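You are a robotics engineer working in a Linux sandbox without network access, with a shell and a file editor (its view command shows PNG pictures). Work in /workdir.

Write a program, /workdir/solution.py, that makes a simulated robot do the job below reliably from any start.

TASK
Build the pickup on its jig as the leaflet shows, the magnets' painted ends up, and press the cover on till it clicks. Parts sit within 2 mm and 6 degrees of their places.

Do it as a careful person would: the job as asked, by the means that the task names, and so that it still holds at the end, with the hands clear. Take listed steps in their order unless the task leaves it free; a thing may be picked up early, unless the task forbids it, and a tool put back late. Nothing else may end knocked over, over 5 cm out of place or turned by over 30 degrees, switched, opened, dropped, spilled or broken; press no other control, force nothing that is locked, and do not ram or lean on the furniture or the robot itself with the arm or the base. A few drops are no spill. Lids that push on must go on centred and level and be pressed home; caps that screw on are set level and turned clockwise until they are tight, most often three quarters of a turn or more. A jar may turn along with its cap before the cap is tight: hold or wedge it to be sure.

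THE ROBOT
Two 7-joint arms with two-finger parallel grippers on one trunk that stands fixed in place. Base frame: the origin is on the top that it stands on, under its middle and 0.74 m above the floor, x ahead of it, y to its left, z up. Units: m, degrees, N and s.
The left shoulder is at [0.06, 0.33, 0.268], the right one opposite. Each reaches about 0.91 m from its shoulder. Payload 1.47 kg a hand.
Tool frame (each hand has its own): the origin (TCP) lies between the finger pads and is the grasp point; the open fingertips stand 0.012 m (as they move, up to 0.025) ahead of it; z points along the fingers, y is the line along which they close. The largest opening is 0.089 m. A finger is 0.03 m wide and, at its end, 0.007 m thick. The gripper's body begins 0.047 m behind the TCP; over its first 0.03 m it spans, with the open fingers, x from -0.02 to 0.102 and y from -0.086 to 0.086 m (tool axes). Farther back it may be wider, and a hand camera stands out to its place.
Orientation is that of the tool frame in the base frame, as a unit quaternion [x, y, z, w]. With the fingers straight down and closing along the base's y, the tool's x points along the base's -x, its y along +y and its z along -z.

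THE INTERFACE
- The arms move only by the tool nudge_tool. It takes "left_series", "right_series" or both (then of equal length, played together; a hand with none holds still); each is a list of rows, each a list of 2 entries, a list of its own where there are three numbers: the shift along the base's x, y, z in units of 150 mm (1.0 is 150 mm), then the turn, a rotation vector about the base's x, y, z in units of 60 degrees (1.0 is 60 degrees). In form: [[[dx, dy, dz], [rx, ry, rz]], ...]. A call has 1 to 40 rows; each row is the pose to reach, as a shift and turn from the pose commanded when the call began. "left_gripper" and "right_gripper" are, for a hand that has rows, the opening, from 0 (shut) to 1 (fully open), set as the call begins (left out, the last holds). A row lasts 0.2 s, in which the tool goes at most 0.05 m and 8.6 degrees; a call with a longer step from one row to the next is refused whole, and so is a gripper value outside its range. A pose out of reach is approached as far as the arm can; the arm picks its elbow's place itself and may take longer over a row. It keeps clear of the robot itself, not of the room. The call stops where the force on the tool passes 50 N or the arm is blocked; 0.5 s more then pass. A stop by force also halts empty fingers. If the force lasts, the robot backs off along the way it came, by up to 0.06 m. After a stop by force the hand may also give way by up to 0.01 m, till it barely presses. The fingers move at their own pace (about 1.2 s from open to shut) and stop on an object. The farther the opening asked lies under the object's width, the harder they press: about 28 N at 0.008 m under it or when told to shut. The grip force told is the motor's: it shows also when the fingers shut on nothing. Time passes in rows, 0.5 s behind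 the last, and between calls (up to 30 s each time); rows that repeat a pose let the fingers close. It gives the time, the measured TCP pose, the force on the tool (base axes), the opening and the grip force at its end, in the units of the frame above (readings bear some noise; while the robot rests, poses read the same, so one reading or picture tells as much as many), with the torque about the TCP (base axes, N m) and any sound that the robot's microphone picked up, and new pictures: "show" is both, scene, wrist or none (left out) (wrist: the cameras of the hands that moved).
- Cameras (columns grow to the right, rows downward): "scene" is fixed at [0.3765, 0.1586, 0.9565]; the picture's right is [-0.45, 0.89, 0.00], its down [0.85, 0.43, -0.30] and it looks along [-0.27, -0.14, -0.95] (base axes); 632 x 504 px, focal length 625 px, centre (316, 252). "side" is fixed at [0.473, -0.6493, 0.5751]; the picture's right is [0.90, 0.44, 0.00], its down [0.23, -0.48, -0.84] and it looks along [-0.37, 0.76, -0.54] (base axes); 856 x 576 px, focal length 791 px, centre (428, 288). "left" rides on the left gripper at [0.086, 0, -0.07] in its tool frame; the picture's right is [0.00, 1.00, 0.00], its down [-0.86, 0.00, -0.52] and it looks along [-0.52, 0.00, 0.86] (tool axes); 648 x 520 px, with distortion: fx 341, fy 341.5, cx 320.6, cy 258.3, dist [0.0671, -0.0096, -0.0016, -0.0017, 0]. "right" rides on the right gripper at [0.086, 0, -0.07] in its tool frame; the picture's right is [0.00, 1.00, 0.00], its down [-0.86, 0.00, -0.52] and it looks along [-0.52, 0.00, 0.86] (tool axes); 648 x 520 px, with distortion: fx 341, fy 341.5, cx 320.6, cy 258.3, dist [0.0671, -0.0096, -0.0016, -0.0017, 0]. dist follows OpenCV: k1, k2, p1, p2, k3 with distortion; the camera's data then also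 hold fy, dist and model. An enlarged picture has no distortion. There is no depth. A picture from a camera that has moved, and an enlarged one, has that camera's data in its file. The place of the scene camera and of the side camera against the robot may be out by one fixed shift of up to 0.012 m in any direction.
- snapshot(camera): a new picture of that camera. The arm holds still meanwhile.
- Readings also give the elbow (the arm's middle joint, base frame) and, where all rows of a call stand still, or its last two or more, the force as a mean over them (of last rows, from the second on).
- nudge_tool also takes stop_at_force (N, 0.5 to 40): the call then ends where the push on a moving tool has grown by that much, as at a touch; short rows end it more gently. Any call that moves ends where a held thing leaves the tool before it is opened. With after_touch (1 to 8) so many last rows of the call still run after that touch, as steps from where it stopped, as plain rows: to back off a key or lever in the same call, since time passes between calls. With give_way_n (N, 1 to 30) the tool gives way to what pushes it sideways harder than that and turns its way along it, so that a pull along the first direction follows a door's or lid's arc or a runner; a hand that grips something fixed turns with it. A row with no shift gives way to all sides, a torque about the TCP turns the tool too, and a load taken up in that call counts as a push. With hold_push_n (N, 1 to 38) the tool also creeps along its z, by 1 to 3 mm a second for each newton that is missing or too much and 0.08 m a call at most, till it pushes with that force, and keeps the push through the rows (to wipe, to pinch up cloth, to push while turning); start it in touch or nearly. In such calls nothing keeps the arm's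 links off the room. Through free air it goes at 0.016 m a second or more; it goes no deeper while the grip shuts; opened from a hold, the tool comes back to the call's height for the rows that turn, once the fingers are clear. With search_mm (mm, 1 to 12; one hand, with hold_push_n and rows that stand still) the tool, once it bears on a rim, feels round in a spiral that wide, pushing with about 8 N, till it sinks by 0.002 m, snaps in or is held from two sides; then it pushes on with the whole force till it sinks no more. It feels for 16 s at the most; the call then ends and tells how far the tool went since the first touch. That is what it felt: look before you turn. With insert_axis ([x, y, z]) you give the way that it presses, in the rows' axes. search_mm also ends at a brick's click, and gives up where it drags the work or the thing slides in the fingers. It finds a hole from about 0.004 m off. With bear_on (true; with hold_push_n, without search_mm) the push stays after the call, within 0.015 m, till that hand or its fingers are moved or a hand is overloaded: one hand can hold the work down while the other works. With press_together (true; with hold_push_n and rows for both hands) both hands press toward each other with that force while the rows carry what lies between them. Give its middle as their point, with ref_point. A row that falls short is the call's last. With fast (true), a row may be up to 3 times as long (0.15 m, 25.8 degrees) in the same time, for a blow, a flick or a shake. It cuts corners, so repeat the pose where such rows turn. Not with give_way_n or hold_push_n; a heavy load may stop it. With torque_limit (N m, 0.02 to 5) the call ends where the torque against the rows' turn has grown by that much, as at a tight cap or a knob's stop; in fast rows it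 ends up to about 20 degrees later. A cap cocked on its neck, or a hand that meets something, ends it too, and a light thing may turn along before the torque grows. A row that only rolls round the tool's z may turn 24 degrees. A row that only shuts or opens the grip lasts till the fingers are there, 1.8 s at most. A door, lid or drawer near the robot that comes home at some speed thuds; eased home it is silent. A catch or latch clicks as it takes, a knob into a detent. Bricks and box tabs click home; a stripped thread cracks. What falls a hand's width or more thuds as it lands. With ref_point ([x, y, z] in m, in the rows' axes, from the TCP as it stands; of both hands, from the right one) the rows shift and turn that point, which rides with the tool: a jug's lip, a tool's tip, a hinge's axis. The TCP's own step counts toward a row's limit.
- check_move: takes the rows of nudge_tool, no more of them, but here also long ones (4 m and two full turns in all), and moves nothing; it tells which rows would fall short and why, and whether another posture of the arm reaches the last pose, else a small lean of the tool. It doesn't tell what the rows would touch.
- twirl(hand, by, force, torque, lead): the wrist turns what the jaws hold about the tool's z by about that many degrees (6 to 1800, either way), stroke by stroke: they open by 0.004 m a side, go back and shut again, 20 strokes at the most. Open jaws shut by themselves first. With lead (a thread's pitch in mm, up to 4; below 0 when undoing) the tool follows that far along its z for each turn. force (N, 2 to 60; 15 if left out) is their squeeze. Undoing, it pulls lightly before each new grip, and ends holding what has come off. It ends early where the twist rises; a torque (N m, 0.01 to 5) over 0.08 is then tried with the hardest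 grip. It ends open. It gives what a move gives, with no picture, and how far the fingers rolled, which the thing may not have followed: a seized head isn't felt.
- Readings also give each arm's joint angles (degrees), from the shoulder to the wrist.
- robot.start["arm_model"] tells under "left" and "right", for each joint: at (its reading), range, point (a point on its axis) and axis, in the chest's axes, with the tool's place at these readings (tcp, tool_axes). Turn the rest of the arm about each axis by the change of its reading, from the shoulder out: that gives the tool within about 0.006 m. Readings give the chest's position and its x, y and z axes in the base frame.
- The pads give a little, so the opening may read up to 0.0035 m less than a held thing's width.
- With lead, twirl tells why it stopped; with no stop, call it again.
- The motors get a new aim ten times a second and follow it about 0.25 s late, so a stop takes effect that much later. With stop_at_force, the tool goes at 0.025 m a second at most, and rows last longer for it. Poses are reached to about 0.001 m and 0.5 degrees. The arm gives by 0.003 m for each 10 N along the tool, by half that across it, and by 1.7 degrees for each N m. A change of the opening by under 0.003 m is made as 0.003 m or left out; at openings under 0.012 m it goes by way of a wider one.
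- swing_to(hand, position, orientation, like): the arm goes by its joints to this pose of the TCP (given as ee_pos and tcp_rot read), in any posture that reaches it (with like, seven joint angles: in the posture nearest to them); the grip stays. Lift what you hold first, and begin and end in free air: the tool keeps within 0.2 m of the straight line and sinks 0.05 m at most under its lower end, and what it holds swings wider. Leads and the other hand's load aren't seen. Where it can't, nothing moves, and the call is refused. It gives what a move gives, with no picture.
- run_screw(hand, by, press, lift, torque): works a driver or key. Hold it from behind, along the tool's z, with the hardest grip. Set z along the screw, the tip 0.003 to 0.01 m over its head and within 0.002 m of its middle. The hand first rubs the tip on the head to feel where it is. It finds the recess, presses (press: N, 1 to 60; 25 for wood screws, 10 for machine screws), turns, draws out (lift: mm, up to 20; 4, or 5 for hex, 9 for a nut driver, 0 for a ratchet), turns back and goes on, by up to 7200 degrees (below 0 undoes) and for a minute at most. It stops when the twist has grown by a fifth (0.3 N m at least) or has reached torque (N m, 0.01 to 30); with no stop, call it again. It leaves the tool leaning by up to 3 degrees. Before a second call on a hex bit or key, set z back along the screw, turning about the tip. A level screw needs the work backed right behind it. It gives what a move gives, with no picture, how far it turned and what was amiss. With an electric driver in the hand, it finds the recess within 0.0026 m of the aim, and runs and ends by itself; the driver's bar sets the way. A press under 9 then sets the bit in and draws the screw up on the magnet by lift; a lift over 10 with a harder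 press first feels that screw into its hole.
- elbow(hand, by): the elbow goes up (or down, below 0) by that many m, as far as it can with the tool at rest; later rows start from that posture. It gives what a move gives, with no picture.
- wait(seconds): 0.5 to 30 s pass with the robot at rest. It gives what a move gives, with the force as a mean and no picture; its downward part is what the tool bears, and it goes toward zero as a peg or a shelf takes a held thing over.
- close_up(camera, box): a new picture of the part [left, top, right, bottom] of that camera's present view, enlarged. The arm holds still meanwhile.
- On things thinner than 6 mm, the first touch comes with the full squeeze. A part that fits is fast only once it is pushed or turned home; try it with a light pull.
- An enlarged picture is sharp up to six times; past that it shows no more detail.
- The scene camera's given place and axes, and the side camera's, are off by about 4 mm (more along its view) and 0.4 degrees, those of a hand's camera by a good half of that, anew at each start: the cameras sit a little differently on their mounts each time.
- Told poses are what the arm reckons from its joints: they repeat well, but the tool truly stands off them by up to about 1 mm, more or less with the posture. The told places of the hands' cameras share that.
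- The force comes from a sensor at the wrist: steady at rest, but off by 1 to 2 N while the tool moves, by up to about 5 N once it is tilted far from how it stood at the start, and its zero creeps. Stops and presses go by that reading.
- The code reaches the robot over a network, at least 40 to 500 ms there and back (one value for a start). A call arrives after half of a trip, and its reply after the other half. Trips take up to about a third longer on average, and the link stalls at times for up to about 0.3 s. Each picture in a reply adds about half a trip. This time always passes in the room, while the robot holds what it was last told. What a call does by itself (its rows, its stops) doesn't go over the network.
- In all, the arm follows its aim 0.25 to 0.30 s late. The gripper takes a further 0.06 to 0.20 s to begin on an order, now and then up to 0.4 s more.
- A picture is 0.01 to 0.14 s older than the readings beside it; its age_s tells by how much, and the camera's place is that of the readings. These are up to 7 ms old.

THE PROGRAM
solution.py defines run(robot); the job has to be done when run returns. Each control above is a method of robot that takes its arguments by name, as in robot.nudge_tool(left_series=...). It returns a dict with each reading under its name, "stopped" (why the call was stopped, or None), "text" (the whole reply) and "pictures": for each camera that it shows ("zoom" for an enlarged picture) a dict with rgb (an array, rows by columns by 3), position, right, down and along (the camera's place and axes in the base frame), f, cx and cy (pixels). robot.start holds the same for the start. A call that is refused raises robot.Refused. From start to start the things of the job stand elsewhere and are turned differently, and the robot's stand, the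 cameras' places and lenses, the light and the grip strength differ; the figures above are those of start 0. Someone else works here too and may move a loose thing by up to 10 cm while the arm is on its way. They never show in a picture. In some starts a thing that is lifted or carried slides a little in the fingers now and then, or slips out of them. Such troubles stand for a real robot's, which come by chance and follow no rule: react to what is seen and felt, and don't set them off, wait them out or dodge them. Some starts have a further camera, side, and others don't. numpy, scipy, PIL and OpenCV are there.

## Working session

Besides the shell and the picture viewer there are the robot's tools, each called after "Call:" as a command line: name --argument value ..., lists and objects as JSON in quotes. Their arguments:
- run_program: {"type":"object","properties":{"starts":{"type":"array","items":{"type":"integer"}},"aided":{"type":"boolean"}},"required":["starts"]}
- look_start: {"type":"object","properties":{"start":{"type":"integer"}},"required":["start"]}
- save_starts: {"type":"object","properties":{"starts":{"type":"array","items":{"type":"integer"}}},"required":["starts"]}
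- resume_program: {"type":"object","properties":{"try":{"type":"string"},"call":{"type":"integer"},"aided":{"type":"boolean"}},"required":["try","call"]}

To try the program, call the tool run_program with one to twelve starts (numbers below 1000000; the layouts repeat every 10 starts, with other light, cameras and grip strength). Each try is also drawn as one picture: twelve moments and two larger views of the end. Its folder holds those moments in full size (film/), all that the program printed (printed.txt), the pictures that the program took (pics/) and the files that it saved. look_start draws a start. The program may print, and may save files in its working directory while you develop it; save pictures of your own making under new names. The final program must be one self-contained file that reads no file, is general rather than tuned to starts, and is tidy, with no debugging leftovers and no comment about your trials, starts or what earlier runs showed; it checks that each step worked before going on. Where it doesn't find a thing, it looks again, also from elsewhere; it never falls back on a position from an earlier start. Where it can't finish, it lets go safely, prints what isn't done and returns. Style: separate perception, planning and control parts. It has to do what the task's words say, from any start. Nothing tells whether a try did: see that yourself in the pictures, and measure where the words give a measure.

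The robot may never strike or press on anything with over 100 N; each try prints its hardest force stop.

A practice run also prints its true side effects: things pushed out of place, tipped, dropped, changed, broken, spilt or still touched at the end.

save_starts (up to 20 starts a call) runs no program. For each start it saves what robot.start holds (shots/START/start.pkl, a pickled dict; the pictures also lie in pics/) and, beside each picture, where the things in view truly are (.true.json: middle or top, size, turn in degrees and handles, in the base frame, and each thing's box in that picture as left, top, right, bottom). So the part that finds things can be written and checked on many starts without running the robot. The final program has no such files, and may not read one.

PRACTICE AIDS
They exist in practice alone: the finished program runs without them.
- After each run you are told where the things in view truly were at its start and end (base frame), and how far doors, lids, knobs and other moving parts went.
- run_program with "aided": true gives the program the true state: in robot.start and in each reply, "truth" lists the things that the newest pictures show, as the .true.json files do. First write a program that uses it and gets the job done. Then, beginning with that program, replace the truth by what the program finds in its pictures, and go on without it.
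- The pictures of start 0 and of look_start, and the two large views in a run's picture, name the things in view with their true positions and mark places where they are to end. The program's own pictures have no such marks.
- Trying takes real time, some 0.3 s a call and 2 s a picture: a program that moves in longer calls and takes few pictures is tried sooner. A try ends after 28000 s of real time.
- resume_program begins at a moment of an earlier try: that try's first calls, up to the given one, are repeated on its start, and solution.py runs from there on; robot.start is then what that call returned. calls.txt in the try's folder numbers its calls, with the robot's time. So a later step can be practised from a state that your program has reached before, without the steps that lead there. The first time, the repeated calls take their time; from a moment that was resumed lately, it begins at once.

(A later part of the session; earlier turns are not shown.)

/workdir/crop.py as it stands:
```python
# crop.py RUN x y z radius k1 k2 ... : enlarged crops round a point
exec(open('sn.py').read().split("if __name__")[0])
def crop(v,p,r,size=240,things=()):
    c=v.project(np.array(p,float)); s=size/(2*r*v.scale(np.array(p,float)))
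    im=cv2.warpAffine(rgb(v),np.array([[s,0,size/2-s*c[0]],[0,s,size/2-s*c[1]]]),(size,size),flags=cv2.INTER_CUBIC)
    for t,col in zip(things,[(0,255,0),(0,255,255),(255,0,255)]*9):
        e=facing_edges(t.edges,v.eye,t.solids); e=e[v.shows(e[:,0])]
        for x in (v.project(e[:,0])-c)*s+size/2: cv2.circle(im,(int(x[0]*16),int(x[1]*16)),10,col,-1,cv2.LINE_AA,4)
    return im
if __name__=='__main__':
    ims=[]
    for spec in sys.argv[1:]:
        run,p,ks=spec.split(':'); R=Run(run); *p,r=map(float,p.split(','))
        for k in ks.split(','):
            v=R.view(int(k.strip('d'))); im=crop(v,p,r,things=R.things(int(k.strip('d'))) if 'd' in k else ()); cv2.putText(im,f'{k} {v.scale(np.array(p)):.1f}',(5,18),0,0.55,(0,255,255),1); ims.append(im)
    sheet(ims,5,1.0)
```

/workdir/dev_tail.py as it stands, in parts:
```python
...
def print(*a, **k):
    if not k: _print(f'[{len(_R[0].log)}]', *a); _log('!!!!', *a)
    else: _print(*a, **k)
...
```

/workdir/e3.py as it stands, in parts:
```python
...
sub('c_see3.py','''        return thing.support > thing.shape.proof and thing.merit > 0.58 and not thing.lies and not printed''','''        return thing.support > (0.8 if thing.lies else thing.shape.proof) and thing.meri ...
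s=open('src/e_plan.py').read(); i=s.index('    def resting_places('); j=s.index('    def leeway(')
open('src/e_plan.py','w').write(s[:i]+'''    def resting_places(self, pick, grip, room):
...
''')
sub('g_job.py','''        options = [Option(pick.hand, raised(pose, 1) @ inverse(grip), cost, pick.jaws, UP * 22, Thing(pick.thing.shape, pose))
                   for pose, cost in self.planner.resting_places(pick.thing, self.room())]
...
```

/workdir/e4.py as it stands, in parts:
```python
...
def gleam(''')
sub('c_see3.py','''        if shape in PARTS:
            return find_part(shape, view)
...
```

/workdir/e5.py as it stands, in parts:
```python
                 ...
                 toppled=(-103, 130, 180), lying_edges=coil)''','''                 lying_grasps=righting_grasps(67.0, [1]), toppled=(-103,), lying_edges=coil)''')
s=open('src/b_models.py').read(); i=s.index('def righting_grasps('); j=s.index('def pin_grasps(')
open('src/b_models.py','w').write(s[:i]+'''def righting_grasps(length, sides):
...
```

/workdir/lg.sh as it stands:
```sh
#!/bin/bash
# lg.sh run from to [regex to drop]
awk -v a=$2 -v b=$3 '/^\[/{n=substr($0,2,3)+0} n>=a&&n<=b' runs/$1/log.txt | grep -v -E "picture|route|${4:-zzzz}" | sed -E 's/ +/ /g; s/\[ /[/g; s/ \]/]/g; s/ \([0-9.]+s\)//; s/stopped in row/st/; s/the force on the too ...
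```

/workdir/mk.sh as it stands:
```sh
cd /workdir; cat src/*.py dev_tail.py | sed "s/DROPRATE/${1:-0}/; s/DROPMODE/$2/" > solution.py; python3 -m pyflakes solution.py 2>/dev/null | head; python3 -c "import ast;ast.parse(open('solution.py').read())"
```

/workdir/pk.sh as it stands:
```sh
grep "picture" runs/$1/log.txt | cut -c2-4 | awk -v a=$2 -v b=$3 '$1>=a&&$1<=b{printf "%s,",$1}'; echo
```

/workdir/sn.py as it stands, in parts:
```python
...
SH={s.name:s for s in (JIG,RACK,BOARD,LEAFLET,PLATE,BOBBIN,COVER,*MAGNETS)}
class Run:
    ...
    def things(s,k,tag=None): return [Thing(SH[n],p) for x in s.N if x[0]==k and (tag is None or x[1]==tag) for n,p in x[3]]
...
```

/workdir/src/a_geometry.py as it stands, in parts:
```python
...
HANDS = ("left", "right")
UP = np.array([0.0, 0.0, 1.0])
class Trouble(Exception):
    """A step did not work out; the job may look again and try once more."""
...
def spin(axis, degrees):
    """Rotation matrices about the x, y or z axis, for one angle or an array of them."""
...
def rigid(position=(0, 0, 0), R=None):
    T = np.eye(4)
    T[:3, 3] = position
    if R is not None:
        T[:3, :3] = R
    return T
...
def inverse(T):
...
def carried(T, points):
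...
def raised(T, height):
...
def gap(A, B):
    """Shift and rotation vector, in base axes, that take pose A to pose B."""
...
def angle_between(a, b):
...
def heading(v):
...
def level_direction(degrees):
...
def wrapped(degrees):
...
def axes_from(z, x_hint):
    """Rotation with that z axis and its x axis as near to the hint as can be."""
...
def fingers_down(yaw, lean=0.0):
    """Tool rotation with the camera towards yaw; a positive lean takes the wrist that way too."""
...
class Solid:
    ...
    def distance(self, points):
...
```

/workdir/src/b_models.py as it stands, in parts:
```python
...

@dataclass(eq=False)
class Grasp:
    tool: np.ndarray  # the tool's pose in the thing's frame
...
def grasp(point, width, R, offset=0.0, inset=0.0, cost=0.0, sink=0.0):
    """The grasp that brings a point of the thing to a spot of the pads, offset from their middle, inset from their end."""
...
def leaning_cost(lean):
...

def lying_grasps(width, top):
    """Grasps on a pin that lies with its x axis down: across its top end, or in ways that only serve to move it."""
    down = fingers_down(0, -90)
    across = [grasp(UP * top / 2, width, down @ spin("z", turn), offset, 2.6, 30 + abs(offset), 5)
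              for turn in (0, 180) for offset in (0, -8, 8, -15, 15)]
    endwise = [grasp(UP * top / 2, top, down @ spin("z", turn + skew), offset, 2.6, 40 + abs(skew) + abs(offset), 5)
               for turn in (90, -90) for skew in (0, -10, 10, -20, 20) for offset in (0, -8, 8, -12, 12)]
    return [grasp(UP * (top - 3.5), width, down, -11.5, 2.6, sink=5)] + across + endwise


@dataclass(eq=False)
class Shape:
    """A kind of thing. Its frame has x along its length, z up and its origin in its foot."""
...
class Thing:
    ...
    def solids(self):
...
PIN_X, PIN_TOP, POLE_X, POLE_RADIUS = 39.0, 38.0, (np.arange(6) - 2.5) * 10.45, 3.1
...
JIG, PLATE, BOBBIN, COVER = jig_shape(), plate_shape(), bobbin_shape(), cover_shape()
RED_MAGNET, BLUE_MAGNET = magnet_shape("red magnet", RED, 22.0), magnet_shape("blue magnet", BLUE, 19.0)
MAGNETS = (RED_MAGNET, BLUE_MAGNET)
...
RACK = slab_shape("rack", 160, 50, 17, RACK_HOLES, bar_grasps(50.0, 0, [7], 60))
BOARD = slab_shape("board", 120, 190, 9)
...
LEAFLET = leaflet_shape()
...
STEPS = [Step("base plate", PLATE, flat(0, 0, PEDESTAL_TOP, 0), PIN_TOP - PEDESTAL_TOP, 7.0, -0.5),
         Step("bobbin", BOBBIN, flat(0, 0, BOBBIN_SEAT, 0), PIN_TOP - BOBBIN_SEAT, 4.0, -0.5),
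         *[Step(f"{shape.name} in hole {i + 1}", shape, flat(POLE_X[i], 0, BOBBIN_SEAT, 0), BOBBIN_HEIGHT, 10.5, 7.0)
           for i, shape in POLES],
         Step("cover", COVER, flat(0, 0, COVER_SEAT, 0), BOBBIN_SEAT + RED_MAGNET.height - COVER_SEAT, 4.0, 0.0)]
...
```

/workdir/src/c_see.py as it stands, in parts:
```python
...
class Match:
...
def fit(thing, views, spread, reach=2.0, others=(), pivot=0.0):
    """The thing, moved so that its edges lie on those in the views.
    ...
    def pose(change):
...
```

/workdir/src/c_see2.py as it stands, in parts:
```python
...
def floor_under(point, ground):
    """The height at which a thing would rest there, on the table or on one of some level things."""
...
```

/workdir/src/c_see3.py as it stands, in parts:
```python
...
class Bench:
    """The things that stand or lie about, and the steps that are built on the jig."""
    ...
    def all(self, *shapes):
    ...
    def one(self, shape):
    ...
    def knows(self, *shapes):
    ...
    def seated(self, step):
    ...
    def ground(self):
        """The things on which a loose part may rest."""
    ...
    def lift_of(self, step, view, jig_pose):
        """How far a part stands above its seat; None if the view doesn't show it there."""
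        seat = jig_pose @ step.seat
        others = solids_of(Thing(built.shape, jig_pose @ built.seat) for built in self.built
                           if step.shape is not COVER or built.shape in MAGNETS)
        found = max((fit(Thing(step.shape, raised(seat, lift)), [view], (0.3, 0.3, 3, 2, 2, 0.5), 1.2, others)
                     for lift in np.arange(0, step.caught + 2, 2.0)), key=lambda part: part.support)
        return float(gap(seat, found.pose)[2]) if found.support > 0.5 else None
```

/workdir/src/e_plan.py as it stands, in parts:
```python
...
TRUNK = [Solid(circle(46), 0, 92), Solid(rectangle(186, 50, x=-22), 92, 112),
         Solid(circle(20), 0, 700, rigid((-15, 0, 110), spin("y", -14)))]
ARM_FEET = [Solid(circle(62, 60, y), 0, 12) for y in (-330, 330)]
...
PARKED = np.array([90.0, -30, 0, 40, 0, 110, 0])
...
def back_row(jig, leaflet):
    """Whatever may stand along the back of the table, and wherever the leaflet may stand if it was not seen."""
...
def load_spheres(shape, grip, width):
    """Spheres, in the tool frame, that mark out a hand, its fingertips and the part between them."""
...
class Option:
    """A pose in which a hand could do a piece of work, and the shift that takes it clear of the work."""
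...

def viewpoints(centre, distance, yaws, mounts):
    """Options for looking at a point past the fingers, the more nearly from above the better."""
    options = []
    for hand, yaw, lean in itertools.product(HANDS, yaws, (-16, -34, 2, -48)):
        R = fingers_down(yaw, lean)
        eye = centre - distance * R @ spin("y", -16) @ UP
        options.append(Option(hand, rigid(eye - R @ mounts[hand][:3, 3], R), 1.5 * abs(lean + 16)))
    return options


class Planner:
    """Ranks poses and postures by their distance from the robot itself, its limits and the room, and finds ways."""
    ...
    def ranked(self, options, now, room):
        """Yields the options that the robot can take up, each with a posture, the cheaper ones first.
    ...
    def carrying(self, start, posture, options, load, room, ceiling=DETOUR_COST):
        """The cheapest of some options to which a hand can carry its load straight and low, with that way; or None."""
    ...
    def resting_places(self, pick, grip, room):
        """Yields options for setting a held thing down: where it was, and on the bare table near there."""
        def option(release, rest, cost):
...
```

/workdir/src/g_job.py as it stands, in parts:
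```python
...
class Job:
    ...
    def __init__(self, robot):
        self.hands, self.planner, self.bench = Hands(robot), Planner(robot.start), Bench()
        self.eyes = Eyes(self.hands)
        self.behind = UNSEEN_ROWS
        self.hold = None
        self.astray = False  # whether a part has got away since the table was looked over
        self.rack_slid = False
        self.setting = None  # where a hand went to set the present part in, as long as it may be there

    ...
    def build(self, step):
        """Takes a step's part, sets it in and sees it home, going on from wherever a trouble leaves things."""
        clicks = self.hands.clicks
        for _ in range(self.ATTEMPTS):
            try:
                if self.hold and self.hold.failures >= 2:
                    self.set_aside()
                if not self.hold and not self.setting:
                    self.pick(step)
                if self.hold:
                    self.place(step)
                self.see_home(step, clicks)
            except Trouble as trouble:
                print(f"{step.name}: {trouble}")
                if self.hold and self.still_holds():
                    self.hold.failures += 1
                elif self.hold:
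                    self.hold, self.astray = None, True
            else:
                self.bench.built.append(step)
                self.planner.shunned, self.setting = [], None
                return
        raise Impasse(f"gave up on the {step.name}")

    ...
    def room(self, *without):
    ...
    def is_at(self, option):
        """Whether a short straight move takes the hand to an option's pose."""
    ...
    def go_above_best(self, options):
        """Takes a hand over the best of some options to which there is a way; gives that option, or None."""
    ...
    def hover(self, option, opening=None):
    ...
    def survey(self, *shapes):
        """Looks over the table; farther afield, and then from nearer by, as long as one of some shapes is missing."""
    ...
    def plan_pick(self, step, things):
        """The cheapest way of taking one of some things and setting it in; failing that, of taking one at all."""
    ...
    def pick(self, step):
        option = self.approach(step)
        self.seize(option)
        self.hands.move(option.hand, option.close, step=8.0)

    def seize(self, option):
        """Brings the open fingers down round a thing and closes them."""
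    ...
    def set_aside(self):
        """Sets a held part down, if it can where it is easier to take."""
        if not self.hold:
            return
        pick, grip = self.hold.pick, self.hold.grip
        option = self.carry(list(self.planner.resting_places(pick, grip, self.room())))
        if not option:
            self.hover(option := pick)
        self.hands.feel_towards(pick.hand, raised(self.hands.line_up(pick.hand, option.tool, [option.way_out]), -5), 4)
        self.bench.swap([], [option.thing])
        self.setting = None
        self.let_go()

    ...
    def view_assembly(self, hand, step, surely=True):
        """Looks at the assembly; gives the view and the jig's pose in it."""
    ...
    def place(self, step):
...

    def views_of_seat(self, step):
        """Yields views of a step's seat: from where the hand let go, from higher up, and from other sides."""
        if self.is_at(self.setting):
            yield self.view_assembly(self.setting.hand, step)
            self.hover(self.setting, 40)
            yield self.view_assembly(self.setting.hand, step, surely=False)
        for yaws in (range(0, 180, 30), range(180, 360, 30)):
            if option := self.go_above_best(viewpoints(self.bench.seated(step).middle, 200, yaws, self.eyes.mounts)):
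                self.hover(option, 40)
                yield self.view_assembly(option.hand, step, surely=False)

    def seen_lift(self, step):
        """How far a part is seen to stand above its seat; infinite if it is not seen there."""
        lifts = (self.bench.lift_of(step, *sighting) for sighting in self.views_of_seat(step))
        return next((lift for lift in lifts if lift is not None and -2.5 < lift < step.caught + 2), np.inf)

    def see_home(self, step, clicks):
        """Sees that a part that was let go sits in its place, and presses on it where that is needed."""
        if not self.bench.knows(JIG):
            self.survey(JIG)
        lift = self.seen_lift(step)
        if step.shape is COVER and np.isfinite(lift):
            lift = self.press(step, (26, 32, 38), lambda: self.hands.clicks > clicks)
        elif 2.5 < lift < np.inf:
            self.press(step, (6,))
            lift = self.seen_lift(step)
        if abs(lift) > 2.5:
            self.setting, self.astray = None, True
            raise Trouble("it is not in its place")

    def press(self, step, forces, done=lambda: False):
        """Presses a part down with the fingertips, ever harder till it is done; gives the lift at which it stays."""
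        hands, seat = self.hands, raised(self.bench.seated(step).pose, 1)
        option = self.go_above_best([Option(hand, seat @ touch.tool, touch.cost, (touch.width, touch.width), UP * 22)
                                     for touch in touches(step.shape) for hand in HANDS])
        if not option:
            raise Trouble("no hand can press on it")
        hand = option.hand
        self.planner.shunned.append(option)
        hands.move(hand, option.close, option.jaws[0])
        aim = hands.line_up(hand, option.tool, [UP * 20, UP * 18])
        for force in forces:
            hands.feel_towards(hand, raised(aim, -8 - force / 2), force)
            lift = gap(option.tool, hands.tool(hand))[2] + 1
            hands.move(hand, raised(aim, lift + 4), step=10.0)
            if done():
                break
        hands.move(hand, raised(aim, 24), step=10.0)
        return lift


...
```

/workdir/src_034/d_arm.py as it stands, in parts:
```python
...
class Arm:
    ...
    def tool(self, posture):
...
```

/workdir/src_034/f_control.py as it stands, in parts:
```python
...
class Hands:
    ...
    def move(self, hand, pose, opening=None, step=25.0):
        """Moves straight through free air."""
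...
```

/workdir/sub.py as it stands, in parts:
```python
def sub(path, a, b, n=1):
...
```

```bash
cd /workdir; ./lg.sh 036_start49 105 135 "swing|nudge.*[0-9]\] *$" | cut -c1-200; python3 crop.py 036_start46:167,4,45,25:251,251d,263,263d,245d
```

```text
[107 182] glide None 11 drift [0 0 0 0 0 0 0]
[107 182] carry <opt left c11 [164.8 -66.8 79.2] lean0 yaw-75 g0 [97 1 -22 140 0 40 0]>
[108 182] sight_assembly [166.6 -69.6 1.] <jig [166.5 -69. 0.] y-90 t0.0 s0.73/0.79>
[110 184] sight_assembly [166.4 -69.6 1.] <jig [166.3 -69. 0.] y-90 t0.0 s0.73/0.66>
[110 184] find_held <red ma [166.5 -73.5 57.9] y106 t0.9 s0.74/0.71> moved [-0.2 -0.3 -0.4 -1.2 0.1 180.]
[113 188] nudge l [163.9 -66.5 75.3] w 6.3 F [-0.2 0. 0.6] [97 4 -21 141 3 34 -2] stop_at_force=4 
[113 188] insert search=False lift 7.1
[116 190] sight_assembly [166.9 -69.6 0.8] <jig [166.9 -69.1 0.] y-90 t0.0 s0.69/0.75>
[116 190] lift_of 2.864321812303892
[122 200] nudge l [166.6 -79.1 74.9] w 0.0 F [-0.2 0.3 0.4] [91 6 -15 138 3 36 73] stop_at_force=6 st 13 (left hand): touch
[124 202] press -0.3586398650021607
[125 203] explore 3
[129 209] sight_assembly [166.8 -70.2 0.5] <jig [166.8 -70.3 0.] y-90 t0.0 s0.63/0.99>
[129 209] lift_of 14.348173988822023
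[129 209] explore 3
[133 213] sight_assembly [166.8 -70. 0.4] <jig [166.9 -70.1 0.] y-90 t0.0 s0.58/1.00>
[133 213] lift_of 15.225757828507131
[133 213] !!!! red magnet in hole 4: it is not in its place
[1050 2333] review 
 <board [178.2 89.5 0.] y92 t0.1 s0.96/1.00>
 <jig [166.3 -68.9 0.] y-90 t0.3 s0.90/0.65>
[1050 2333] explore 8
[1064 2358] review 
 <board [178.2 89. -0.] y92 t0.3 s0.83/1.00>
 <cover [307.1 57.1 5.6] y30 t8.6 s0.95/0.96>
[1064 2358] review 
 <blue m [141.8 -248.6 -0.] y90 t0.0 s0.91/1.00>
 <jig [165.7 -70.6 -0.] y-90 t0.1 s0.83/0.79>
 <board [178.9 89.8 -0.] y92 t0.1 s0.96/1.00>
 <cover [308.4 56.8 5.9] y31 t8.0 s0.90/1.00>
 <blue m [97.4 -221.2 -0.] y90 t0.0 s0.95/1.00>
[1064 2358] review 
 <rack [177.9 -280.5 0.] y90 t0.0 s0.98/1.00>
 <jig [168.6 -69.3 0.] y-90 t0.1 s0.89/0.67>
 <blue m [99.8 -220.1 -0.] y90 t0.0 s1.00/1.00>
 <blue m [145.8 -268.4 -0.] y90 t0.0 s0.85/1.00>
 <blue m [141.8 -247.3 -0.] y90 t0.0 s0.77/1.00>
 <blue m [208.7 -333.8 0.] y90 t0.0 s0.79/1.00>
[1070 2379] review 
 <rack [178.9 -280.1 0.] y90 t0.0 s0.96/0.61>
 <blue m [146.8 -268.6 -0.] y90 t0.0 s1.00/1.00>
 <blue m [209.6 -333.8 -0.] y90 t0.0 s0.79/1.00>
[1077 2397] review
[1083 2413] review 
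 <blue m [99.8 -220.1 -0.] y90 t0.0 s1.00/1.00>
[1088 2427] review
[1093 2442] review 
 <rack [178.7 -280.6 -0.] y90 t0.2 s1.00/1.00>
 <blue m [142.6 -247.5 -0.] y90 t0.0 s0.98/1.00>
 <blue m [100.6 -220.5 -0.] y90 t0.0 s1.00/1.00>
 <blue m [146.4 -268.4 -0.] y90 t0.0 s0.81/1.00>
 <blue m [209.8 -333.8 -0.] y90 t0.0 s0.98/1.00>
[1095 2448] review 
 <rack [178.4 -281.8 0.] y90 t0.1 s0.93/0.52>
 <jig [168.8 -70.7 0.] y-90 t0.1 s0.85/0.79>
 <red ma [164.6 -77.6 44.] y-90 t0.0 s0.66/1.00>
 <blue m [142. -248.8 -0.] y90 t0.0 s0.85/1.00>
 <blue m [146. -270. 0.] y90 t0.0 s0.87/1.00>
 <blue m [99.8 -221.4 -0.] y90 t0.0 s1.00/1.00>
[1095 2448] plan_pick <opt left c20 [164.6 -77.6 83.7] lean0 yaw-75 g0 [81 0 -5 136 0 44 1]>
[1097 2458] explore 10
[1102 2465] review 
 <board [178.9 89.8 -0.] y92 t0.1 s0.96/1.00>
 <jig [166.2 -68.9 -0.] y-90 t0.3 s0.92/0.64>
[1102 2465] explore 3
[1115 2489] review 
 <board [178.3 88.5 -0.] y92 t0.4 s0.84/1.00>
 <cover [307.3 56.6 5.6] y31 t8.5 s0.97/0.96>
[1115 2489] review 
 <blue m [142. -248.8 -0.] y90 t0.0 s0.85/1.00>
 <jig [164.7 -70.6 0.] y-90 t0.1 s0.84/0.79>
 <board [177.8 89.9 0.] y92 t0.1 s0.96/1.00>
 <cover [307.1 56.8 6.] y31 t8.2 s0.92/1.00>
 <blue m [96.3 -221.2 -0.] y90 t0.0 s0.94/1.00>
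[1115 2489] review 
 <rack [178. -280.8 0.] y90 t0.0 s0.98/1.00>
 <jig [168.3 -69.8 -0.] y-90 t0.1 s0.88/0.67>
 <blue m [99.9 -220.5 -0.] y90 t0.0 s1.00/1.00>
 <blue m [141.9 -247.6 -0.] y90 t0.0 s0.81/1.00>
 <blue m [145.8 -268.6 -0.] y90 t0.0 s0.86/1.00>
 <blue m [209. -334. -0.] y90 t0.0 s0.78/1.00>
[1121 2513] review 
 <rack [179.5 -280.2 -0.] y90 t0.0 s0.94/0.61>
 <blue m [210.1 -334. 0.] y90 t0.0 s0.79/1.00>
 <blue m [147.6 -268.8 -0.] y90 t0.0 s0.96/1.00>
[1128 2528] review
[1134 2543] review 
 <blue m [99.9 -220.5 -0.] y90 t0.0 s1.00/1.00>
[1139 2555] review
[1144 2570] review 
 <rack [178.5 -280.9 -0.] y90 t0.2 s1.00/1.00>
 <blue m [142.4 -247.6 -0.] y90 t0.0 s0.96/1.00>
 <blue m [146.3 -268.5 -0.] y90 t0.0 s0.83/1.00>
 <blue m [100.5 -220.6 -0.] y90 t0.0 s1.00/1.00>
 <blue m [209.5 -333.9 -0.] y90 t0.0 s0.85/1.00>
[1146 2576] review 
 <rack [178.2 -281.6 0.] y90 t0.0 s0.98/0.52>
 <jig [168.5 -70.6 0.] y-90 t0.1 s0.86/0.79>
 <red ma [164.4 -77.3 44.] y-90 t0.0 s0.69/1.00>
 <blue m [146. -269.8 0.] y90 t0.0 s0.89/1.00>
 <blue m [142. -248.6 -0.] y90 t0.0 s0.89/1.00>
 <blue m [99.7 -221.3 -0.] y90 t0.0 s0.98/1.00>
[1146 2576] plan_pick <opt left c20 [164.4 -77.3 83.7] lean0 yaw-75 g0 [82 0 -6 136 0 44 1]>
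[1148 2587] explore 4
[1154 2594] review 
 <board [177.8 89.9 0.] y92 t0.1 s0.96/1.00>
 <jig [166.5 -68.7 -0.] y-90 t0.3 s0.90/0.69>
[1154 2594] explore 3
[1167 2617] review 
 <board [178.6 89.2 0.] y92 t0.3 s0.84/1.00>
 <cover [307.6 57.2 5.5] y31 t8.6 s0.98/0.96>
[1167 2617] review 
 <blue m [142. -248.6 -0.] y90 t0.0 s0.89/1.00>
 <jig [165.4 -70.2 0.] y-90 t0.1 s0.82/0.79>
 <board [178.3 90.2 -0.] y92 t0.1 s0.96/1.00>
 <cover [307.7 57.4 6.] y31 t8.1 s0.88/1.00>
 <blue m [97.3 -220.8 -0.] y90 t0.0 s0.95/1.00>
[1167 2617] review 
 <rack [178.4 -280.7 0.] y90 t0.0 s0.99/1.00>
 <jig [168.7 -69.6 0.] y-90 t0.1 s0.89/0.68>
 <blue m [100.2 -220.4 -0.] y90 t0.0 s1.00/1.00>
 <blue m [146.3 -268.7 -0.] y90 t0.0 s0.91/1.00>
 <blue m [142.2 -247.5 -0.] y90 t0.0 s0.78/1.00>
 <blue m [209.3 -334. -0.] y90 t0.0 s0.82/1.00>
[1173 2638] review 
 <rack [178.8 -280.2 0.] y90 t0.0 s0.93/0.61>
 <blue m [209.4 -333.9 0.] y90 t0.0 s0.78/1.00>
 <blue m [146.8 -268.6 -0.] y90 t0.0 s1.00/1.00>
[1180 2655] review
[1186 2669] review 
 <blue m [100.2 -220.4 -0.] y90 t0.0 s1.00/1.00>
[1191 2680] review
[1196 2693] review 
 <rack [178. -280.4 0.] y90 t0.2 s1.00/1.00>
 <blue m [141.9 -247.2 -0.] y90 t0.0 s0.98/1.00>
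 <blue m [145.7 -268.1 -0.] y90 t0.0 s0.86/1.00>
 <blue m [99.8 -220.1 -0.] y90 t0.0 s1.00/1.00>
 <blue m [209.2 -333.7 -0.] y90 t0.0 s0.94/1.00>
[1198 2699] review 
 <jig [168.3 -71.9 -0.] y-90 t0.1 s0.88/0.78>
 <rack [178.7 -283.2 0.] y90 t0.1 s0.94/0.51>
 <red ma [164.3 -78.4 44.] y-90 t0.0 s0.69/1.00>
 <blue m [146.3 -271.4 0.] y90 t0.0 s0.90/1.00>
 <blue m [142.1 -250.2 -0.] y90 t0.0 s0.88/1.00>
 <blue m [99.7 -222.8 -0.] y90 t0.0 s1.00/1.00>
[1198 2699] plan_pick <opt left c20 [164.3 -78.4 83.7] lean0 yaw-75 g0 [84 0 -8 136 0 44 1]>
[1200 2710] explore 3
[1206 2716] review 
 <board [178.3 90.2 -0.] y92 t0.1 s0.96/1.00>
 <jig [166.2 -68.7 0.] y-90 t0.3 s0.88/0.69>
[1206 2716] explore 4
[1219 2739] review 
 <board [178.3 88.4 0.] y92 t0.3 s0.82/1.00>
 <cover [307.4 56.3 5.4] y30 t8.5 s0.96/0.95>
[1219 2739] review 
 <blue m [142.1 -250.2 -0.] y90 t0.0 s0.88/1.00>
 <jig [165.9 -71.5 -0.] y-90 t0.0 s0.84/0.79>
 <board [179. 89. 0.] y92 t0.1 s0.96/1.00>
 <cover [308.4 56.1 6.] y31 t8.0 s0.88/1.00>
 <blue m [97.6 -222.2 -0.] y90 t0.0 s0.94/1.00>
[1219 2739] review 
 <rack [178.4 -280.7 -0.] y90 t0.0 s0.99/1.00>
 <jig [168.6 -69.7 -0.] y-90 t0.1 s0.91/0.66>
 <blue m [100.3 -220.5 -0.] y90 t0.0 s1.00/1.00>
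 <blue m [146.3 -268.7 -0.] y90 t0.0 s0.78/1.00>
 <blue m [142.2 -247.6 -0.] y90 t0.0 s0.83/1.00>
 <blue m [209.4 -333.9 0.] y90 t0.0 s0.81/1.00>
[1225 2762] review 
 <rack [178.7 -279.5 0.] y90 t0.0 s0.93/0.61>
 <blue m [209.5 -333.3 -0.] y90 t0.0 s0.77/1.00>
 <blue m [146.7 -268. -0.] y90 t0.0 s0.98/1.00>
[1232 2781] review
[1238 2797] review
[1243 2810] review
[1248 2823] review 
 <rack [178.3 -280.3 -0.] y90 t0.2 s1.00/1.00>
 <blue m [142.2 -247. -0.] y90 t0.0 s1.00/1.00>
 <blue m [100.1 -219.9 -0.] y90 t0.0 s1.00/1.00>
 <blue m [146. -268. -0.] y90 t0.0 s0.86/1.00>
 <blue m [209.4 -333.6 -0.] y90 t0.0 s0.98/1.00>
[1250 2828] review 
 <jig [168.9 -70.2 -0.] y-90 t0.1 s0.87/0.79>
 <rack [178.2 -281.1 -0.] y90 t0.1 s0.97/0.52>
 <red ma [164.8 -77.2 44.] y-90 t0.0 s0.68/1.00>
 <blue m [142. -248.2 -0.] y90 t0.0 s0.89/1.00>
 <blue m [146. -269.3 -0.] y90 t0.0 s0.85/1.00>
 <blue m [99.8 -220.8 -0.] y90 t0.0 s1.00/1.00>
[1250 2828] plan_pick <opt left c20 [164.8 -77.2 83.7] lean0 yaw-75 g0 [80 0 -4 136 0 44 0]>
[1252 2838] explore 3
[1257 2844] review 
 <board [179. 89. 0.] y92 t0.1 s0.96/1.00>
 <jig [166.2 -68.6 0.] y-90 t0.3 s0.92/0.64>
[1257 2844] !!!! red magnet in hole 4: it could not be made out well enough to take it
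[1257 2844] explore 7
[1270 2868] review 
 <board [178.4 89.2 -0.] y92 t0.3 s0.87/1.00>
 <cover [307.5 57.4 5.8] y31 t8.5 s0.94/0.96>
[1270 2868] review 
 <blue m [142. -248.2 -0.] y90 t0.0 s0.89/1.00>
 <jig [164.6 -71. 0.] y-90 t0.1 s0.84/0.79>
 <board [177.8 89.6 -0.] y92 t0.1 s0.96/1.00>
 <cover [307.2 56.6 6.] y31 t8.2 s0.90/1.00>
 <blue m [96.2 -221.6 -0.] y90 t0.0 s0.95/1.00>
[1270 2868] review 
 <rack [178.7 -281.3 -0.] y90 t0.0 s0.98/1.00>
 <jig [169.2 -70.2 -0.] y-90 t0.1 s0.70/0.76>
 <blue m [100.6 -220.9 -0.] y90 t0.0 s1.00/1.00>
 <blue m [142.6 -248.1 -0.] y90 t0.0 s0.74/1.00>
 <blue m [209.7 -334.5 -0.] y90 t0.0 s0.80/1.00>
 <blue m [146.6 -269.1 -0.] y90 t0.0 s0.84/1.00>
[1276 2890] review 
 <rack [178.6 -280.4 0.] y90 t0.0 s0.93/0.61>
 <blue m [146.6 -268.9 -0.] y90 t0.0 s0.99/1.00>
 <blue m [209.3 -334.1 0.] y90 t0.0 s0.82/1.00>
[1283 2906] review
[1289 2921] review 
 <blue m [100.6 -220.9 -0.] y90 t0.0 s1.00/1.00>
[1294 2934] review
[1299 2948] review 
 <rack [178.3 -280.2 -0.] y90 t0.2 s1.00/1.00>
 <blue m [142.1 -247. -0.] y90 t0.0 s0.99/1.00>
 <blue m [146. -267.9 -0.] y90 t0.0 s0.81/1.00>
 <blue m [100.1 -219.9 -0.] y90 t0.0 s1.00/1.00>
 <blue m [209.4 -333.5 -0.] y90 t0.0 s0.94/1.00>
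[1301 2954] review 
 <rack [178.2 -280.8 -0.] y90 t0.1 s0.96/0.53>
 <jig [168.8 -69.9 0.] y-90 t0.1 s0.90/0.79>
 <red ma [164.5 -76.8 44.] y-90 t0.0 s0.67/1.00>
 <blue m [145.9 -268.9 0.] y90 t0.0 s0.91/1.00>
 <blue m [141.9 -247.8 -0.] y90 t0.0 s0.88/1.00>
 <blue m [99.7 -220.4 -0.] y90 t0.0 s0.97/1.00>
[1301 2954] plan_pick <opt left c20 [164.5 -76.8 83.7] lean0 yaw-75 g0 [80 0 -5 136 0 44 0]>
[1303 2963] explore 3
[1308 2970] review 
 <board [177.8 89.6 -0.] y92 t0.1 s0.96/1.00>
 <jig [166.3 -68.9 0.] y-90 t0.3 s0.91/0.66>
[1308 2970] explore 6
[1321 2993] review 
 <board [179.1 88.2 0.] y92 t0.3 s0.80/1.00>
 <cover [307.7 57. 7.2] y30 t8.9 s0.95/0.95>
[1321 2993] review 
 <blue m [141.9 -247.8 -0.] y90 t0.0 s0.88/1.00>
 <jig [165.2 -70.8 0.] y-90 t0.1 s0.84/0.79>
 <board [178.2 89.6 -0.] y92 t0.1 s0.96/1.00>
 <cover [307.5 56.6 6.1] y31 t8.3 s0.91/1.00>
 <blue m [96.9 -221.4 -0.] y90 t0.0 s0.94/1.00>
[1321 2993] review 
 <rack [178.6 -281.2 0.] y90 t0.0 s0.99/1.00>
 <jig [169.1 -70.2 0.] y-90 t0.1 s0.84/0.69>
 <blue m [100.5 -220.9 -0.] y90 t0.0 s1.00/1.00>
 <blue m [142.5 -248. -0.] y90 t0.0 s0.84/1.00>
 <blue m [146.5 -269.1 -0.] y90 t0.0 s0.86/1.00>
 <blue m [209.6 -334.4 0.] y90 t0.0 s0.82/1.00>
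[1327 3014] review 
 <rack [178.3 -280.3 0.] y90 t0.0 s0.94/0.61>
 <blue m [209. -334. -0.] y90 t0.0 s0.84/1.00>
 <blue m [146.3 -268.8 -0.] y90 t0.0 s1.00/1.00>
[1334 3030] review
[1340 3043] review
[1345 3056] review
[1350 3070] review 
 <rack [178.3 -280.9 0.] y90 t0.2 s1.00/1.00>
 <blue m [142.1 -247.6 -0.] y90 t0.0 s0.98/1.00>
 <blue m [146. -268.6 -0.] y90 t0.0 s0.79/1.00>
 <blue m [100.1 -220.5 -0.] y90 t0.0 s1.00/1.00>
 <blue m [209.4 -334. -0.] y90 t0.0 s0.96/1.00>
[1352 3074] review 
 <jig [169.4 -70.2 0.] y-90 t0.1 s0.87/0.79>
 <rack [178.7 -281.1 -0.] y90 t0.1 s0.97/0.53>
 <red ma [165.1 -77.3 44.] y-90 t0.0 s0.62/1.00>
 <blue m [146.5 -269.3 0.] y90 t0.0 s0.85/1.00>
 <blue m [142.5 -248.2 -0.] y90 t0.0 s0.92/1.00>
 <blue m [100.2 -220.8 -0.] y90 t0.0 s0.99/1.00>
[1352 3074] plan_pick <opt left c20 [165.1 -77.3 83.7] lean0 yaw-75 g0 [80 0 -4 136 0 44 0]>
[1354 3082] explore 3
[1359 3088] review 
 <board [178.2 89.6 -0.] y92 t0.1 s0.96/1.00>
 <jig [166.3 -69.1 0.] y-90 t0.3 s0.91/0.64>
[1359 3088] explore 5
```

```bash
cd /workdir; sed -i 's/n=substr(\$0,2,3)+0/n=substr($0,2,5)+0/' lg.sh; sed -i 's/n=substr(\$0,2,5)+0/split(substr($0,2),w," "); n=w[1]+0/' lg.sh; cat lg.sh | head -3 | tail -1 | cut -c1-120; python3 crop.py 036_start46:167,4,45,25:251,251d,263,263d,245d 036_start49:167,-75,45,25:116,116d,129,129d,133
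```

```text
awk -v a=$2 -v b=$3 '/^\[/{split(substr($0,2),w," "); n=w[1]+0} n>=a&&n<=b' runs/$1/log.txt | grep -v -E "picture|route|
```

View /workdir/pics/a.png

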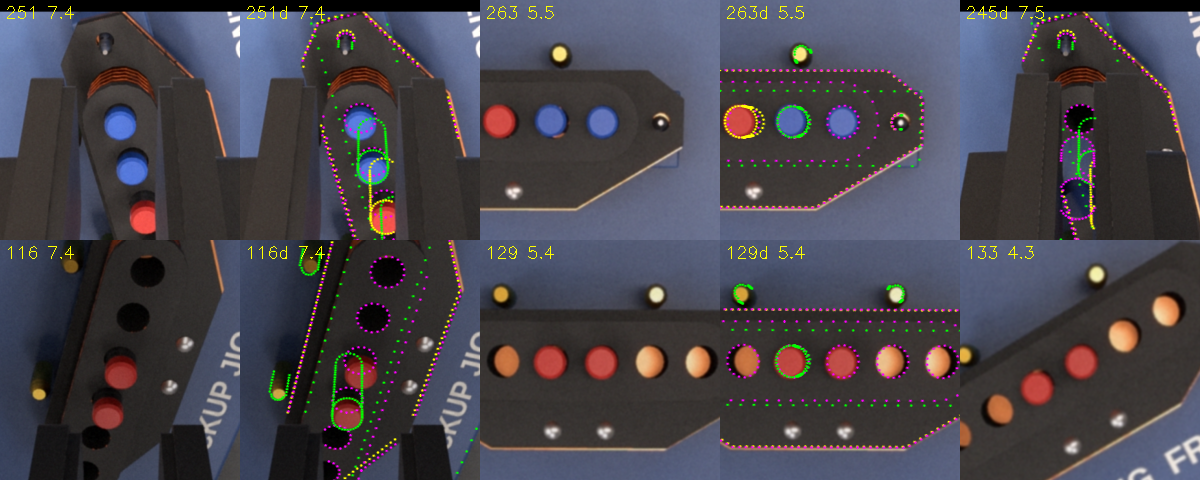

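```bash
cd /workdir; ./lg.sh 036_start41 132 152 "swing|explore" | cut -c1-170; sh pk.sh 036_start41 139 190
```

```text
[132 254] nudge l [178.7 -343.9 74.3] w 12.8 F [0. 0.6 0.6] [63 56 15 63 16 64 80] 
[133 254] measure <red ma [176.3 -344.6 10.] y90 t0.0 s0.91/0.74>
[133 254] follow_up <opt left c55 [177.7 -344.2 52.] lean27 yaw15 g27 [64 52 13 61 18 69 81]>
[134 256] nudge l [177.1 -345. 70.9] w 12.8 F [-0.1 0.3 0.2] [64 56 15 63 16 64 80] 
[135 258] nudge l [178. -344.1 51.6] w 12.8 F [-0.2 0.5 0.1] [63 58 15 63 16 62 79] stop_at_force=4 
[136 260] nudge l [178. -344.1 51.7] w 5.9 F [0. 0.3 0.5] [63 58 15 64 16 62 79] 
[137 261] nudge l [177.7 -344.6 74.2] w 5.9 F [-0.1 0.5 0.1] [63 56 15 63 16 64 80] 
[139 263] nudge l [173.5 -264.4 72.6] w 0.0 F [0. 0.5 0.2] [59 50 18 73 9 73 56] st 7 (left hand): the held thing left the tool; the commanded pose is now the measured on
[139 263] !!!! red magnet in hole 4: st 7 (left hand): the held thing left the tool; the commanded pose is now the measured one
[140 264] nudge l [173.5 -264.1 119.7] w 0.0 F [-0.1 0.6 -0.1] [59 46 19 71 10 78 57] 
[148 276] review 
 <cover [241.9 25.8 3.] y93 t4.6 s0.91/1.00>
 <board [177.1 21.5 0.] y92 t0.0 s0.99/0.52>
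[148 276] review 
 <jig [166.4 -171.4 0.] y-90 t0.1 s0.86/0.79>
 <board [178.5 22. 0.] y92 t0.0 s0.99/1.00>
 <cover [240.3 24.8 10.] y92 t1.4 s0.98/0.75>
 <blue m [102. -238.1 -0.] y-90 t0.0 s1.00/1.00>
[148 276] review 
 <rack [176.3 -381.2 0.] y90 t0.1 s0.98/1.00>
 <jig [166.3 -169.9 0.] y-90 t0.1 s0.88/0.79>
 <red ma [174.8 -324.6 20.1] y-119 t90.0 s0.91/1.00>
 <blue m [101.9 -237.4 -0.] y-90 t0.0 s1.00/1.00>
 <blue m [207.4 -402.4 0.] y90 t0.0 s0.98/1.00>
 <blue m [214.6 -370.1 0.] y90 t0.0 s0.98/1.00>
 <blue m [132.9 -432.5 -0.] y90 t0.0 s1.00/1.00>
[148 276] plan_pick None
[152 303] review 
 <blue m [207.4 -402.4 0.] y90 t0.0 s0.98/1.00>
 <rack [176.6 -380.4 -0.] y90 t0.0 s0.99/0.60>
 <red ma [175.7 -323.6 20.1] y-88 t90.0 s0.91/1.00>
 <blue m [102.1 -236.1 0.] y-90 t0.0 s1.00/1.00>
 <blue m [215.1 -369.8 0.] y90 t0.0 s0.94/1.00>
[152 303] look_closer None
[152 303] plan_pick None
[152 303] plan_pick None
[152 303] make_room False
[152 303] !!!! red magnet in hole 4: there is no way of taking it
144,146,148,152,159,164,166,169,175,180,182,186,
```

```bash
cd /workdir; python3 crop.py 036_start41:176,-313,20,70:152,152d,169; cat t62.py | head -40; grep -n "arm_model" -r lib.py | head
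```

```text
exec(open('sn.py').read().split("if __name__")[0])
R=Run('034_start6'); P=Planner(R.S); B=Bench()
last=[x for x in R.N if x[1]=='review'][-1]
base=[Thing(SH[n],p) for n,p in last[3] if n in('jig','rack','board','leaflet')]
class H:
    def postures(s): return {h:PARKED for h in HANDS}
j=Job.__new__(Job); j.bench=B; j.planner=P; j.hands=H(); B.things=base; j.behind=back_row(B.one(JIG),B.one(LEAFLET))
print([(t.shape.name,t.pose[:3,3].round()) for t in base])
rng=np.random.default_rng(int(sys.argv[1]))
for trial in range(10):
    shape,step,roll=[(COVER,STEPS[-1],90),(BOBBIN,STEPS[1],-103)][trial%2]; B.built=STEPS[:STEPS.index(step)]
    while 1:
        pose=flat(rng.uniform(100,330),rng.uniform(-200,250),0,rng.uniform(0,360))@rigid(R=spin('x',roll)); t=Thing(shape,pose); t=Thing(shape,raised(pose,-t.corners[:,2].min()))
        if min(s.distance(t.corners).min() for s in solids_of(base)+TRUNK)>1: break
    B.things=base+[t]; t0=time.time(); o=j.plan_pick(step,[t])
    if not o: print(shape.name,t.middle.round(),'NO PICK'); continue
    B.things=base; grip=inverse(o.grasp.tool); opts=list(P.resting_places(o,grip,j.room())); t1=time.time()
    low=P.carrying(o.close,o.posture,opts,load_spheres(shape,grip,o.grasp.width),j.room()); r=low or next(j.ranked(opts),None)
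    print(shape.name,t.middle.round(),o.hand,round(o.cost),o.grasp.width,'low' if low else 'swing',r and (round(r.cost),round(r.thing.tilt),round(Thing(shape,r.tool@grip).tilt),round(angle_between(r.tool[:3,2],-UP))),round(t1-t0,1),round(time.time()-t1,1))
```

View /workdir/pics/a.png

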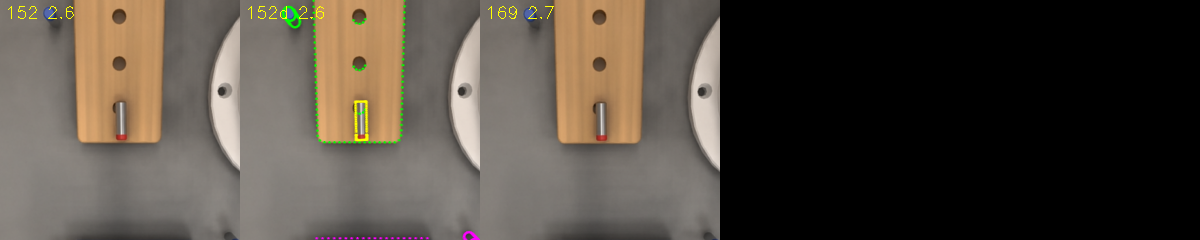

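```bash
cd /workdir; cat > e6.py <<'E'
from sub import sub
s=open('src/b_models.py').read(); i=s.index('def lying_grasps('); j=s.index('@dataclass(eq=False)\nclass Shape')
open('src/b_models.py','w').write(s[:i]+'''def lying_grasps(width, top):
    """Grasps on a pin that lies with its x axis down: across its top end, or in ways that only serve to move it."""
    down, depth = fingers_down(0, -90), 2.6
    ways = [(width, turn, 30) for turn in (0, 180)] + [(top, turn + skew, 40 + abs(skew)) for turn in (90, -90) for skew in (0, -10, 10, -20, 20)]
    spots = [(0, offset) for offset in (0, -8, 8, -13, 13)]
    spots += [(lean, 15 * np.sign(lean) - depth * np.sin(np.radians(lean))) for lean in (-15, 15, -28, 28, -42, 42)]
    return [grasp(UP * (top - 3.5), width, down, -11.5, depth, sink=5)] + [
        grasp(UP * top / 2, span, down @ spin("z", turn) @ spin("y", -lean), offset, depth * np.cos(np.radians(lean)),
              cost + abs(offset) + leaning_cost(lean), 5) for span, turn, cost in ways for lean, offset in spots]


'''+s[j:])
sub('g_job.py','''                if not self.hold and not self.setting:
                    self.pick(step)
                if self.hold:
                    self.place(step)
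                self.see_home(step, clicks)
''','''                if self.hold or not (self.setting and self.is_home(step, clicks)):
                    self.hold = self.hold or self.pick(step)
                    self.place(step)
                    if not self.is_home(step, clicks):
                        raise Trouble("it is not in its place")
''')
sub('g_job.py','''        self.hands.move(option.hand, option.close, step=8.0)

''','''        self.hands.move(option.hand, option.close, step=8.0)

''')
sub('g_job.py','''                    self.hold = self.hold or self.pick(step)
''','''                    if not self.hold:
                        self.pick(step)
''')
s=open('src/g_job.py').read(); i=s.index('    def views_of_seat('); j=s.index('    def press(')
open('src/g_job.py','w').write(s[:i]+'''    def views_of_seat(self, step):
        """Yields slanting views of a step's seat: from where the hand let go, from higher up, and from other sides."""
        if self.is_at(self.setting):
            yield self.view_assembly(self.setting.hand, step)
            self.hover(self.setting, 40)
            yield self.view_assembly(self.setting.hand, step, surely=False)
        for yaws in (range(0, 180, 30), range(180, 360, 30)):
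            if option := self.go_above_best(viewpoints(self.bench.seated(step).middle, 200, yaws, self.eyes.mounts, 30)):
                self.hover(option, 40)
                yield self.view_assembly(option.hand, step, surely=False)

    def seen_lift(self, step):
        """How far a part is seen to stand above its seat; infinite if it is not seen there."""
        lifts = (self.bench.lift_of(step, *sighting) for sighting in self.views_of_seat(step))
        return next((lift for lift in lifts if lift is not None and -2.5 < lift < step.caught + 2), np.inf)

    def is_home(self, step, clicks):
        """Whether a part that was let go sits in its place, after a press on it where that is needed."""
        if not self.bench.knows(JIG):
            self.survey(JIG)
        lift = self.seen_lift(step)
        if step.shape is COVER and np.isfinite(lift):
            lift = self.press(step, (26, 32, 38), lambda: self.hands.clicks > clicks)
        elif 2.5 < lift < np.inf:
            felt = self.press(step, (6,))
            lift = felt if np.isfinite(self.seen_lift(step)) else np.inf
        self.astray |= abs(lift) > 2.5
        return abs(lift) <= 2.5

'''+s[j:])
sub('e_plan.py','''def viewpoints(centre, distance, yaws, mounts):
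    """Options for looking at a point past the fingers, the more nearly from above the better."""
    options = []
    for hand, yaw, lean in itertools.product(HANDS, yaws, (-16, -34, 2, -48)):
        R = fingers_down(yaw, lean)
        eye = centre - distance * R @ spin("y", -16) @ UP
        options.append(Option(hand, rigid(eye - R @ mounts[hand][:3, 3], R), 1.5 * abs(lean + 16)))
''','''def viewpoints(centre, distance, yaws, mounts, slant=0.0):
    """Options for looking at a point past the fingers, best at some slant from straight above."""
    options = []
    for hand, yaw, lean in itertools.product(HANDS, yaws, (-16, -34, 2, -48, 14)):
        R = fingers_down(yaw, lean)
        eye = centre - distance * R @ spin("y", -16) @ UP
        options.append(Option(hand, rigid(eye - R @ mounts[hand][:3, 3], R), 1.5 * abs(abs(lean + 16) - slant)))
''')
sub('c_see3.py','''        found = max((fit(Thing(step.shape, raised(seat, lift)), [view], (0.3, 0.3, 3, 2, 2, 0.5), 1.2, others)
                     for lift in np.arange(0, step.caught + 2, 2.0)), key=lambda part: part.support)
''','''        found = max((fit(Thing(step.shape, raised(seat, lift)), [view], (0.3, 0.3, 3, 2, 2, 0.5), 1.2, others)
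                     for lift in np.arange(0, step.caught + 2, 2.0)), key=lambda part: part.support - 0.01 * abs(gap(seat, part.pose)[2]))
''')
sub('g_job.py',"        self.setting = None  # where a hand went to set the present part in, as long as it may be there","        self.setting = None  # where a hand last went to set the present part in")
E
python3 e6.py; sh mk.sh; cat lib.py | head -20
cat > t64.py <<'E'
exec(open('sn.py').read().split("if __name__")[0])
def job_of(run,k,built):
    R=Run(run); P=Planner(R.S); B=Bench()
    last=[x for x in R.N if x[1]=='review' and x[0]<=k][-1]
    B.things=[Thing(SH[n],p) for n,p in last[3]]; B.built=STEPS[:built]
    class H:
        def postures(s): return {h:PARKED for h in HANDS}
    j=Job.__new__(Job); j.bench=B; j.planner=P; j.hands=H(); j.behind=back_row(B.one(JIG),B.one(LEAFLET)); return j
if __name__=='__main__':
    j=job_of('036_start41',152,3); B=j.bench; t=B.all(RED_MAGNET)[0]; t0=time.time(); o=j.plan_pick(STEPS[3],[t]); print(o and (o.hand,o.cost,o.grasp.width,angle_between(o.tool[:3,2],-UP)),time.time()-t0)
    B.things.remove(t); grip=inverse(o.grasp.tool); opts=list(j.planner.resting_places(o,grip,j.room()))
    low=j.planner.carrying(o.close,o.posture,opts,load_spheres(t.shape,grip,o.grasp.width),j.room()); print(low.cost,low.thing.middle)
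    B.things.append(low.thing); o=j.plan_pick(STEPS[3],[low.thing]); print(o and (o.hand,o.cost,o.grasp.width,angle_between(o.tool[:3,2],-UP)))
E
python3 t64.py
```

```text
import pickle,glob,sys,time
for _f in sorted(glob.glob('/workdir/src/*.py')):
    exec(compile(open(_f).read(),_f,'exec'))
np.set_printoptions(precision=2,suppress=True,linewidth=170)
def rgb(view): return np.clip(np.exp(view.image)-12,0,255).astype('u1')[...,::-1].copy()
def draw(view,things,im=None,col=(0,255,0)):
    im=rgb(view) if im is None else im
    for t in things:
        e=facing_edges(t.edges,view.eye,t.solids); e=e[view.shows(e[:,0])]
        for x in view.project(e[:,0]): cv2.circle(im,(int(x[0]*16),int(x[1]*16)),14,col,-1,cv2.LINE_AA,4)
    return im
def sheet(ims,cols=3,scale=0.8,out='/workdir/pics/a.png'):
    ims=[cv2.resize(i,None,fx=scale,fy=scale,interpolation=cv2.INTER_AREA) for i in ims]
    h=max(i.shape[0] for i in ims); w=max(i.shape[1] for i in ims); ims=[np.pad(i,((0,h-i.shape[0]),(0,w-i.shape[1]),(0,0))) for i in ims]
    while len(ims)%cols: ims.append(ims[0]*0)
    cv2.imwrite(out,np.vstack([np.hstack(ims[i:i+cols]) for i in range(0,len(ims),cols)]))
CAM=rigid((85.5,0,-70.2),Rotation.from_matrix([[0,-0.8563,-0.5165],[1,0,0],[0,-0.5165,0.8563]]).as_matrix())
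class Replay:
    """Feeds recorded replies to the program's classes, in order."""
    class Refused(Exception): pass
('right', np.float64(1146.9350592091457), 22.0, 41.99999818634122) 1.9379444122314453
175.0754057895643 [ 240.5  -275.07    3.1 ]
('left', np.float64(207.91772281995515), 6.3, 7.130926844877908e-05)
```

```bash
cd /workdir; cat > t65.py <<'E'
exec(open('t64.py').read().split("\nif __name__")[0])
rng=np.random.default_rng(int(sys.argv[1])); out=[]
for s in range(40,50):
    j=job_of(f'036_start{s}',30,3); B=j.bench; mags=B.all(*MAGNETS); base=B.all(JIG,RACK,BOARD,LEAFLET,COVER); jig=B.one(JIG).pose
    for trial in range(7):
        src=mags[rng.integers(len(mags))]; rest=[m for m in mags if m is not src and rng.random()<0.5]; B.things=base+rest
        while 1:
            u=min(rng.uniform(0,1.3),1); p=src.pose[:3,3]*(1-u)+jig[:3,3]*u+np.r_[rng.normal(0,18,2),0]
            ax=level_direction(rng.uniform(0,360)); p[2]=floor_under(p,B.ground())+POLE_RADIUS
            t=Thing(src.shape,rigid(p-ax*src.shape.height/2,axes_from(ax,-UP))); pts=carried(t.pose,np.outer(np.linspace(1,18,6),UP))
            if min(x.distance(pts).min() for x in B.solids()+TRUNK+ARM_FEET)>3.05 and p[2]<40: break
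        B.things=base+rest+[t]; step=STEPS[3] if src.shape is RED_MAGNET else STEPS[4]; t0=time.time(); o=j.plan_pick(step,[t]); q=carried(inverse(jig),p)
        res='NOPICK' if not o else 'direct' if o.cost<1000 else 'move'
        if res=='move':
            B.things=base+rest; grip=inverse(o.grasp.tool); opts=list(j.planner.resting_places(o,grip,j.room()))
            low=j.planner.carrying(o.close,o.posture,opts,load_spheres(t.shape,grip,o.grasp.width),j.room()) or next(j.ranked(opts),None)
            if low:
                B.things=base+rest+[low.thing]; o2=j.plan_pick(step,[low.thing]); res+=' then '+('NOPICK' if not o2 else 'direct' if o2.cost<1000 else 'move')
            else: res+=' NOPLACE'
        print(s,p.round(),'jig',q[:2].round(),round(wrapped(heading(ax)-heading(jig[:3,0]))),res,o and round(o.cost),'%.0fs'%(time.time()-t0),flush=True)
E
(python3 t65.py 1 > o1.txt 2>&1 & python3 t65.py 2 > o2.txt 2>&1; wait); cat o1.txt o2.txt | awk '{print}' | grep -oE "(NOPICK|direct|move).* " | sed -E 's/ ([0-9]+|None) $//' | sort | uniq -c; grep -hE "NOP|then move" o1.txt o2.txt
```

```text
Still running in the background as job /tmp/bash_jobs.1000/54f76ddbfb43 (pid 11358).
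```

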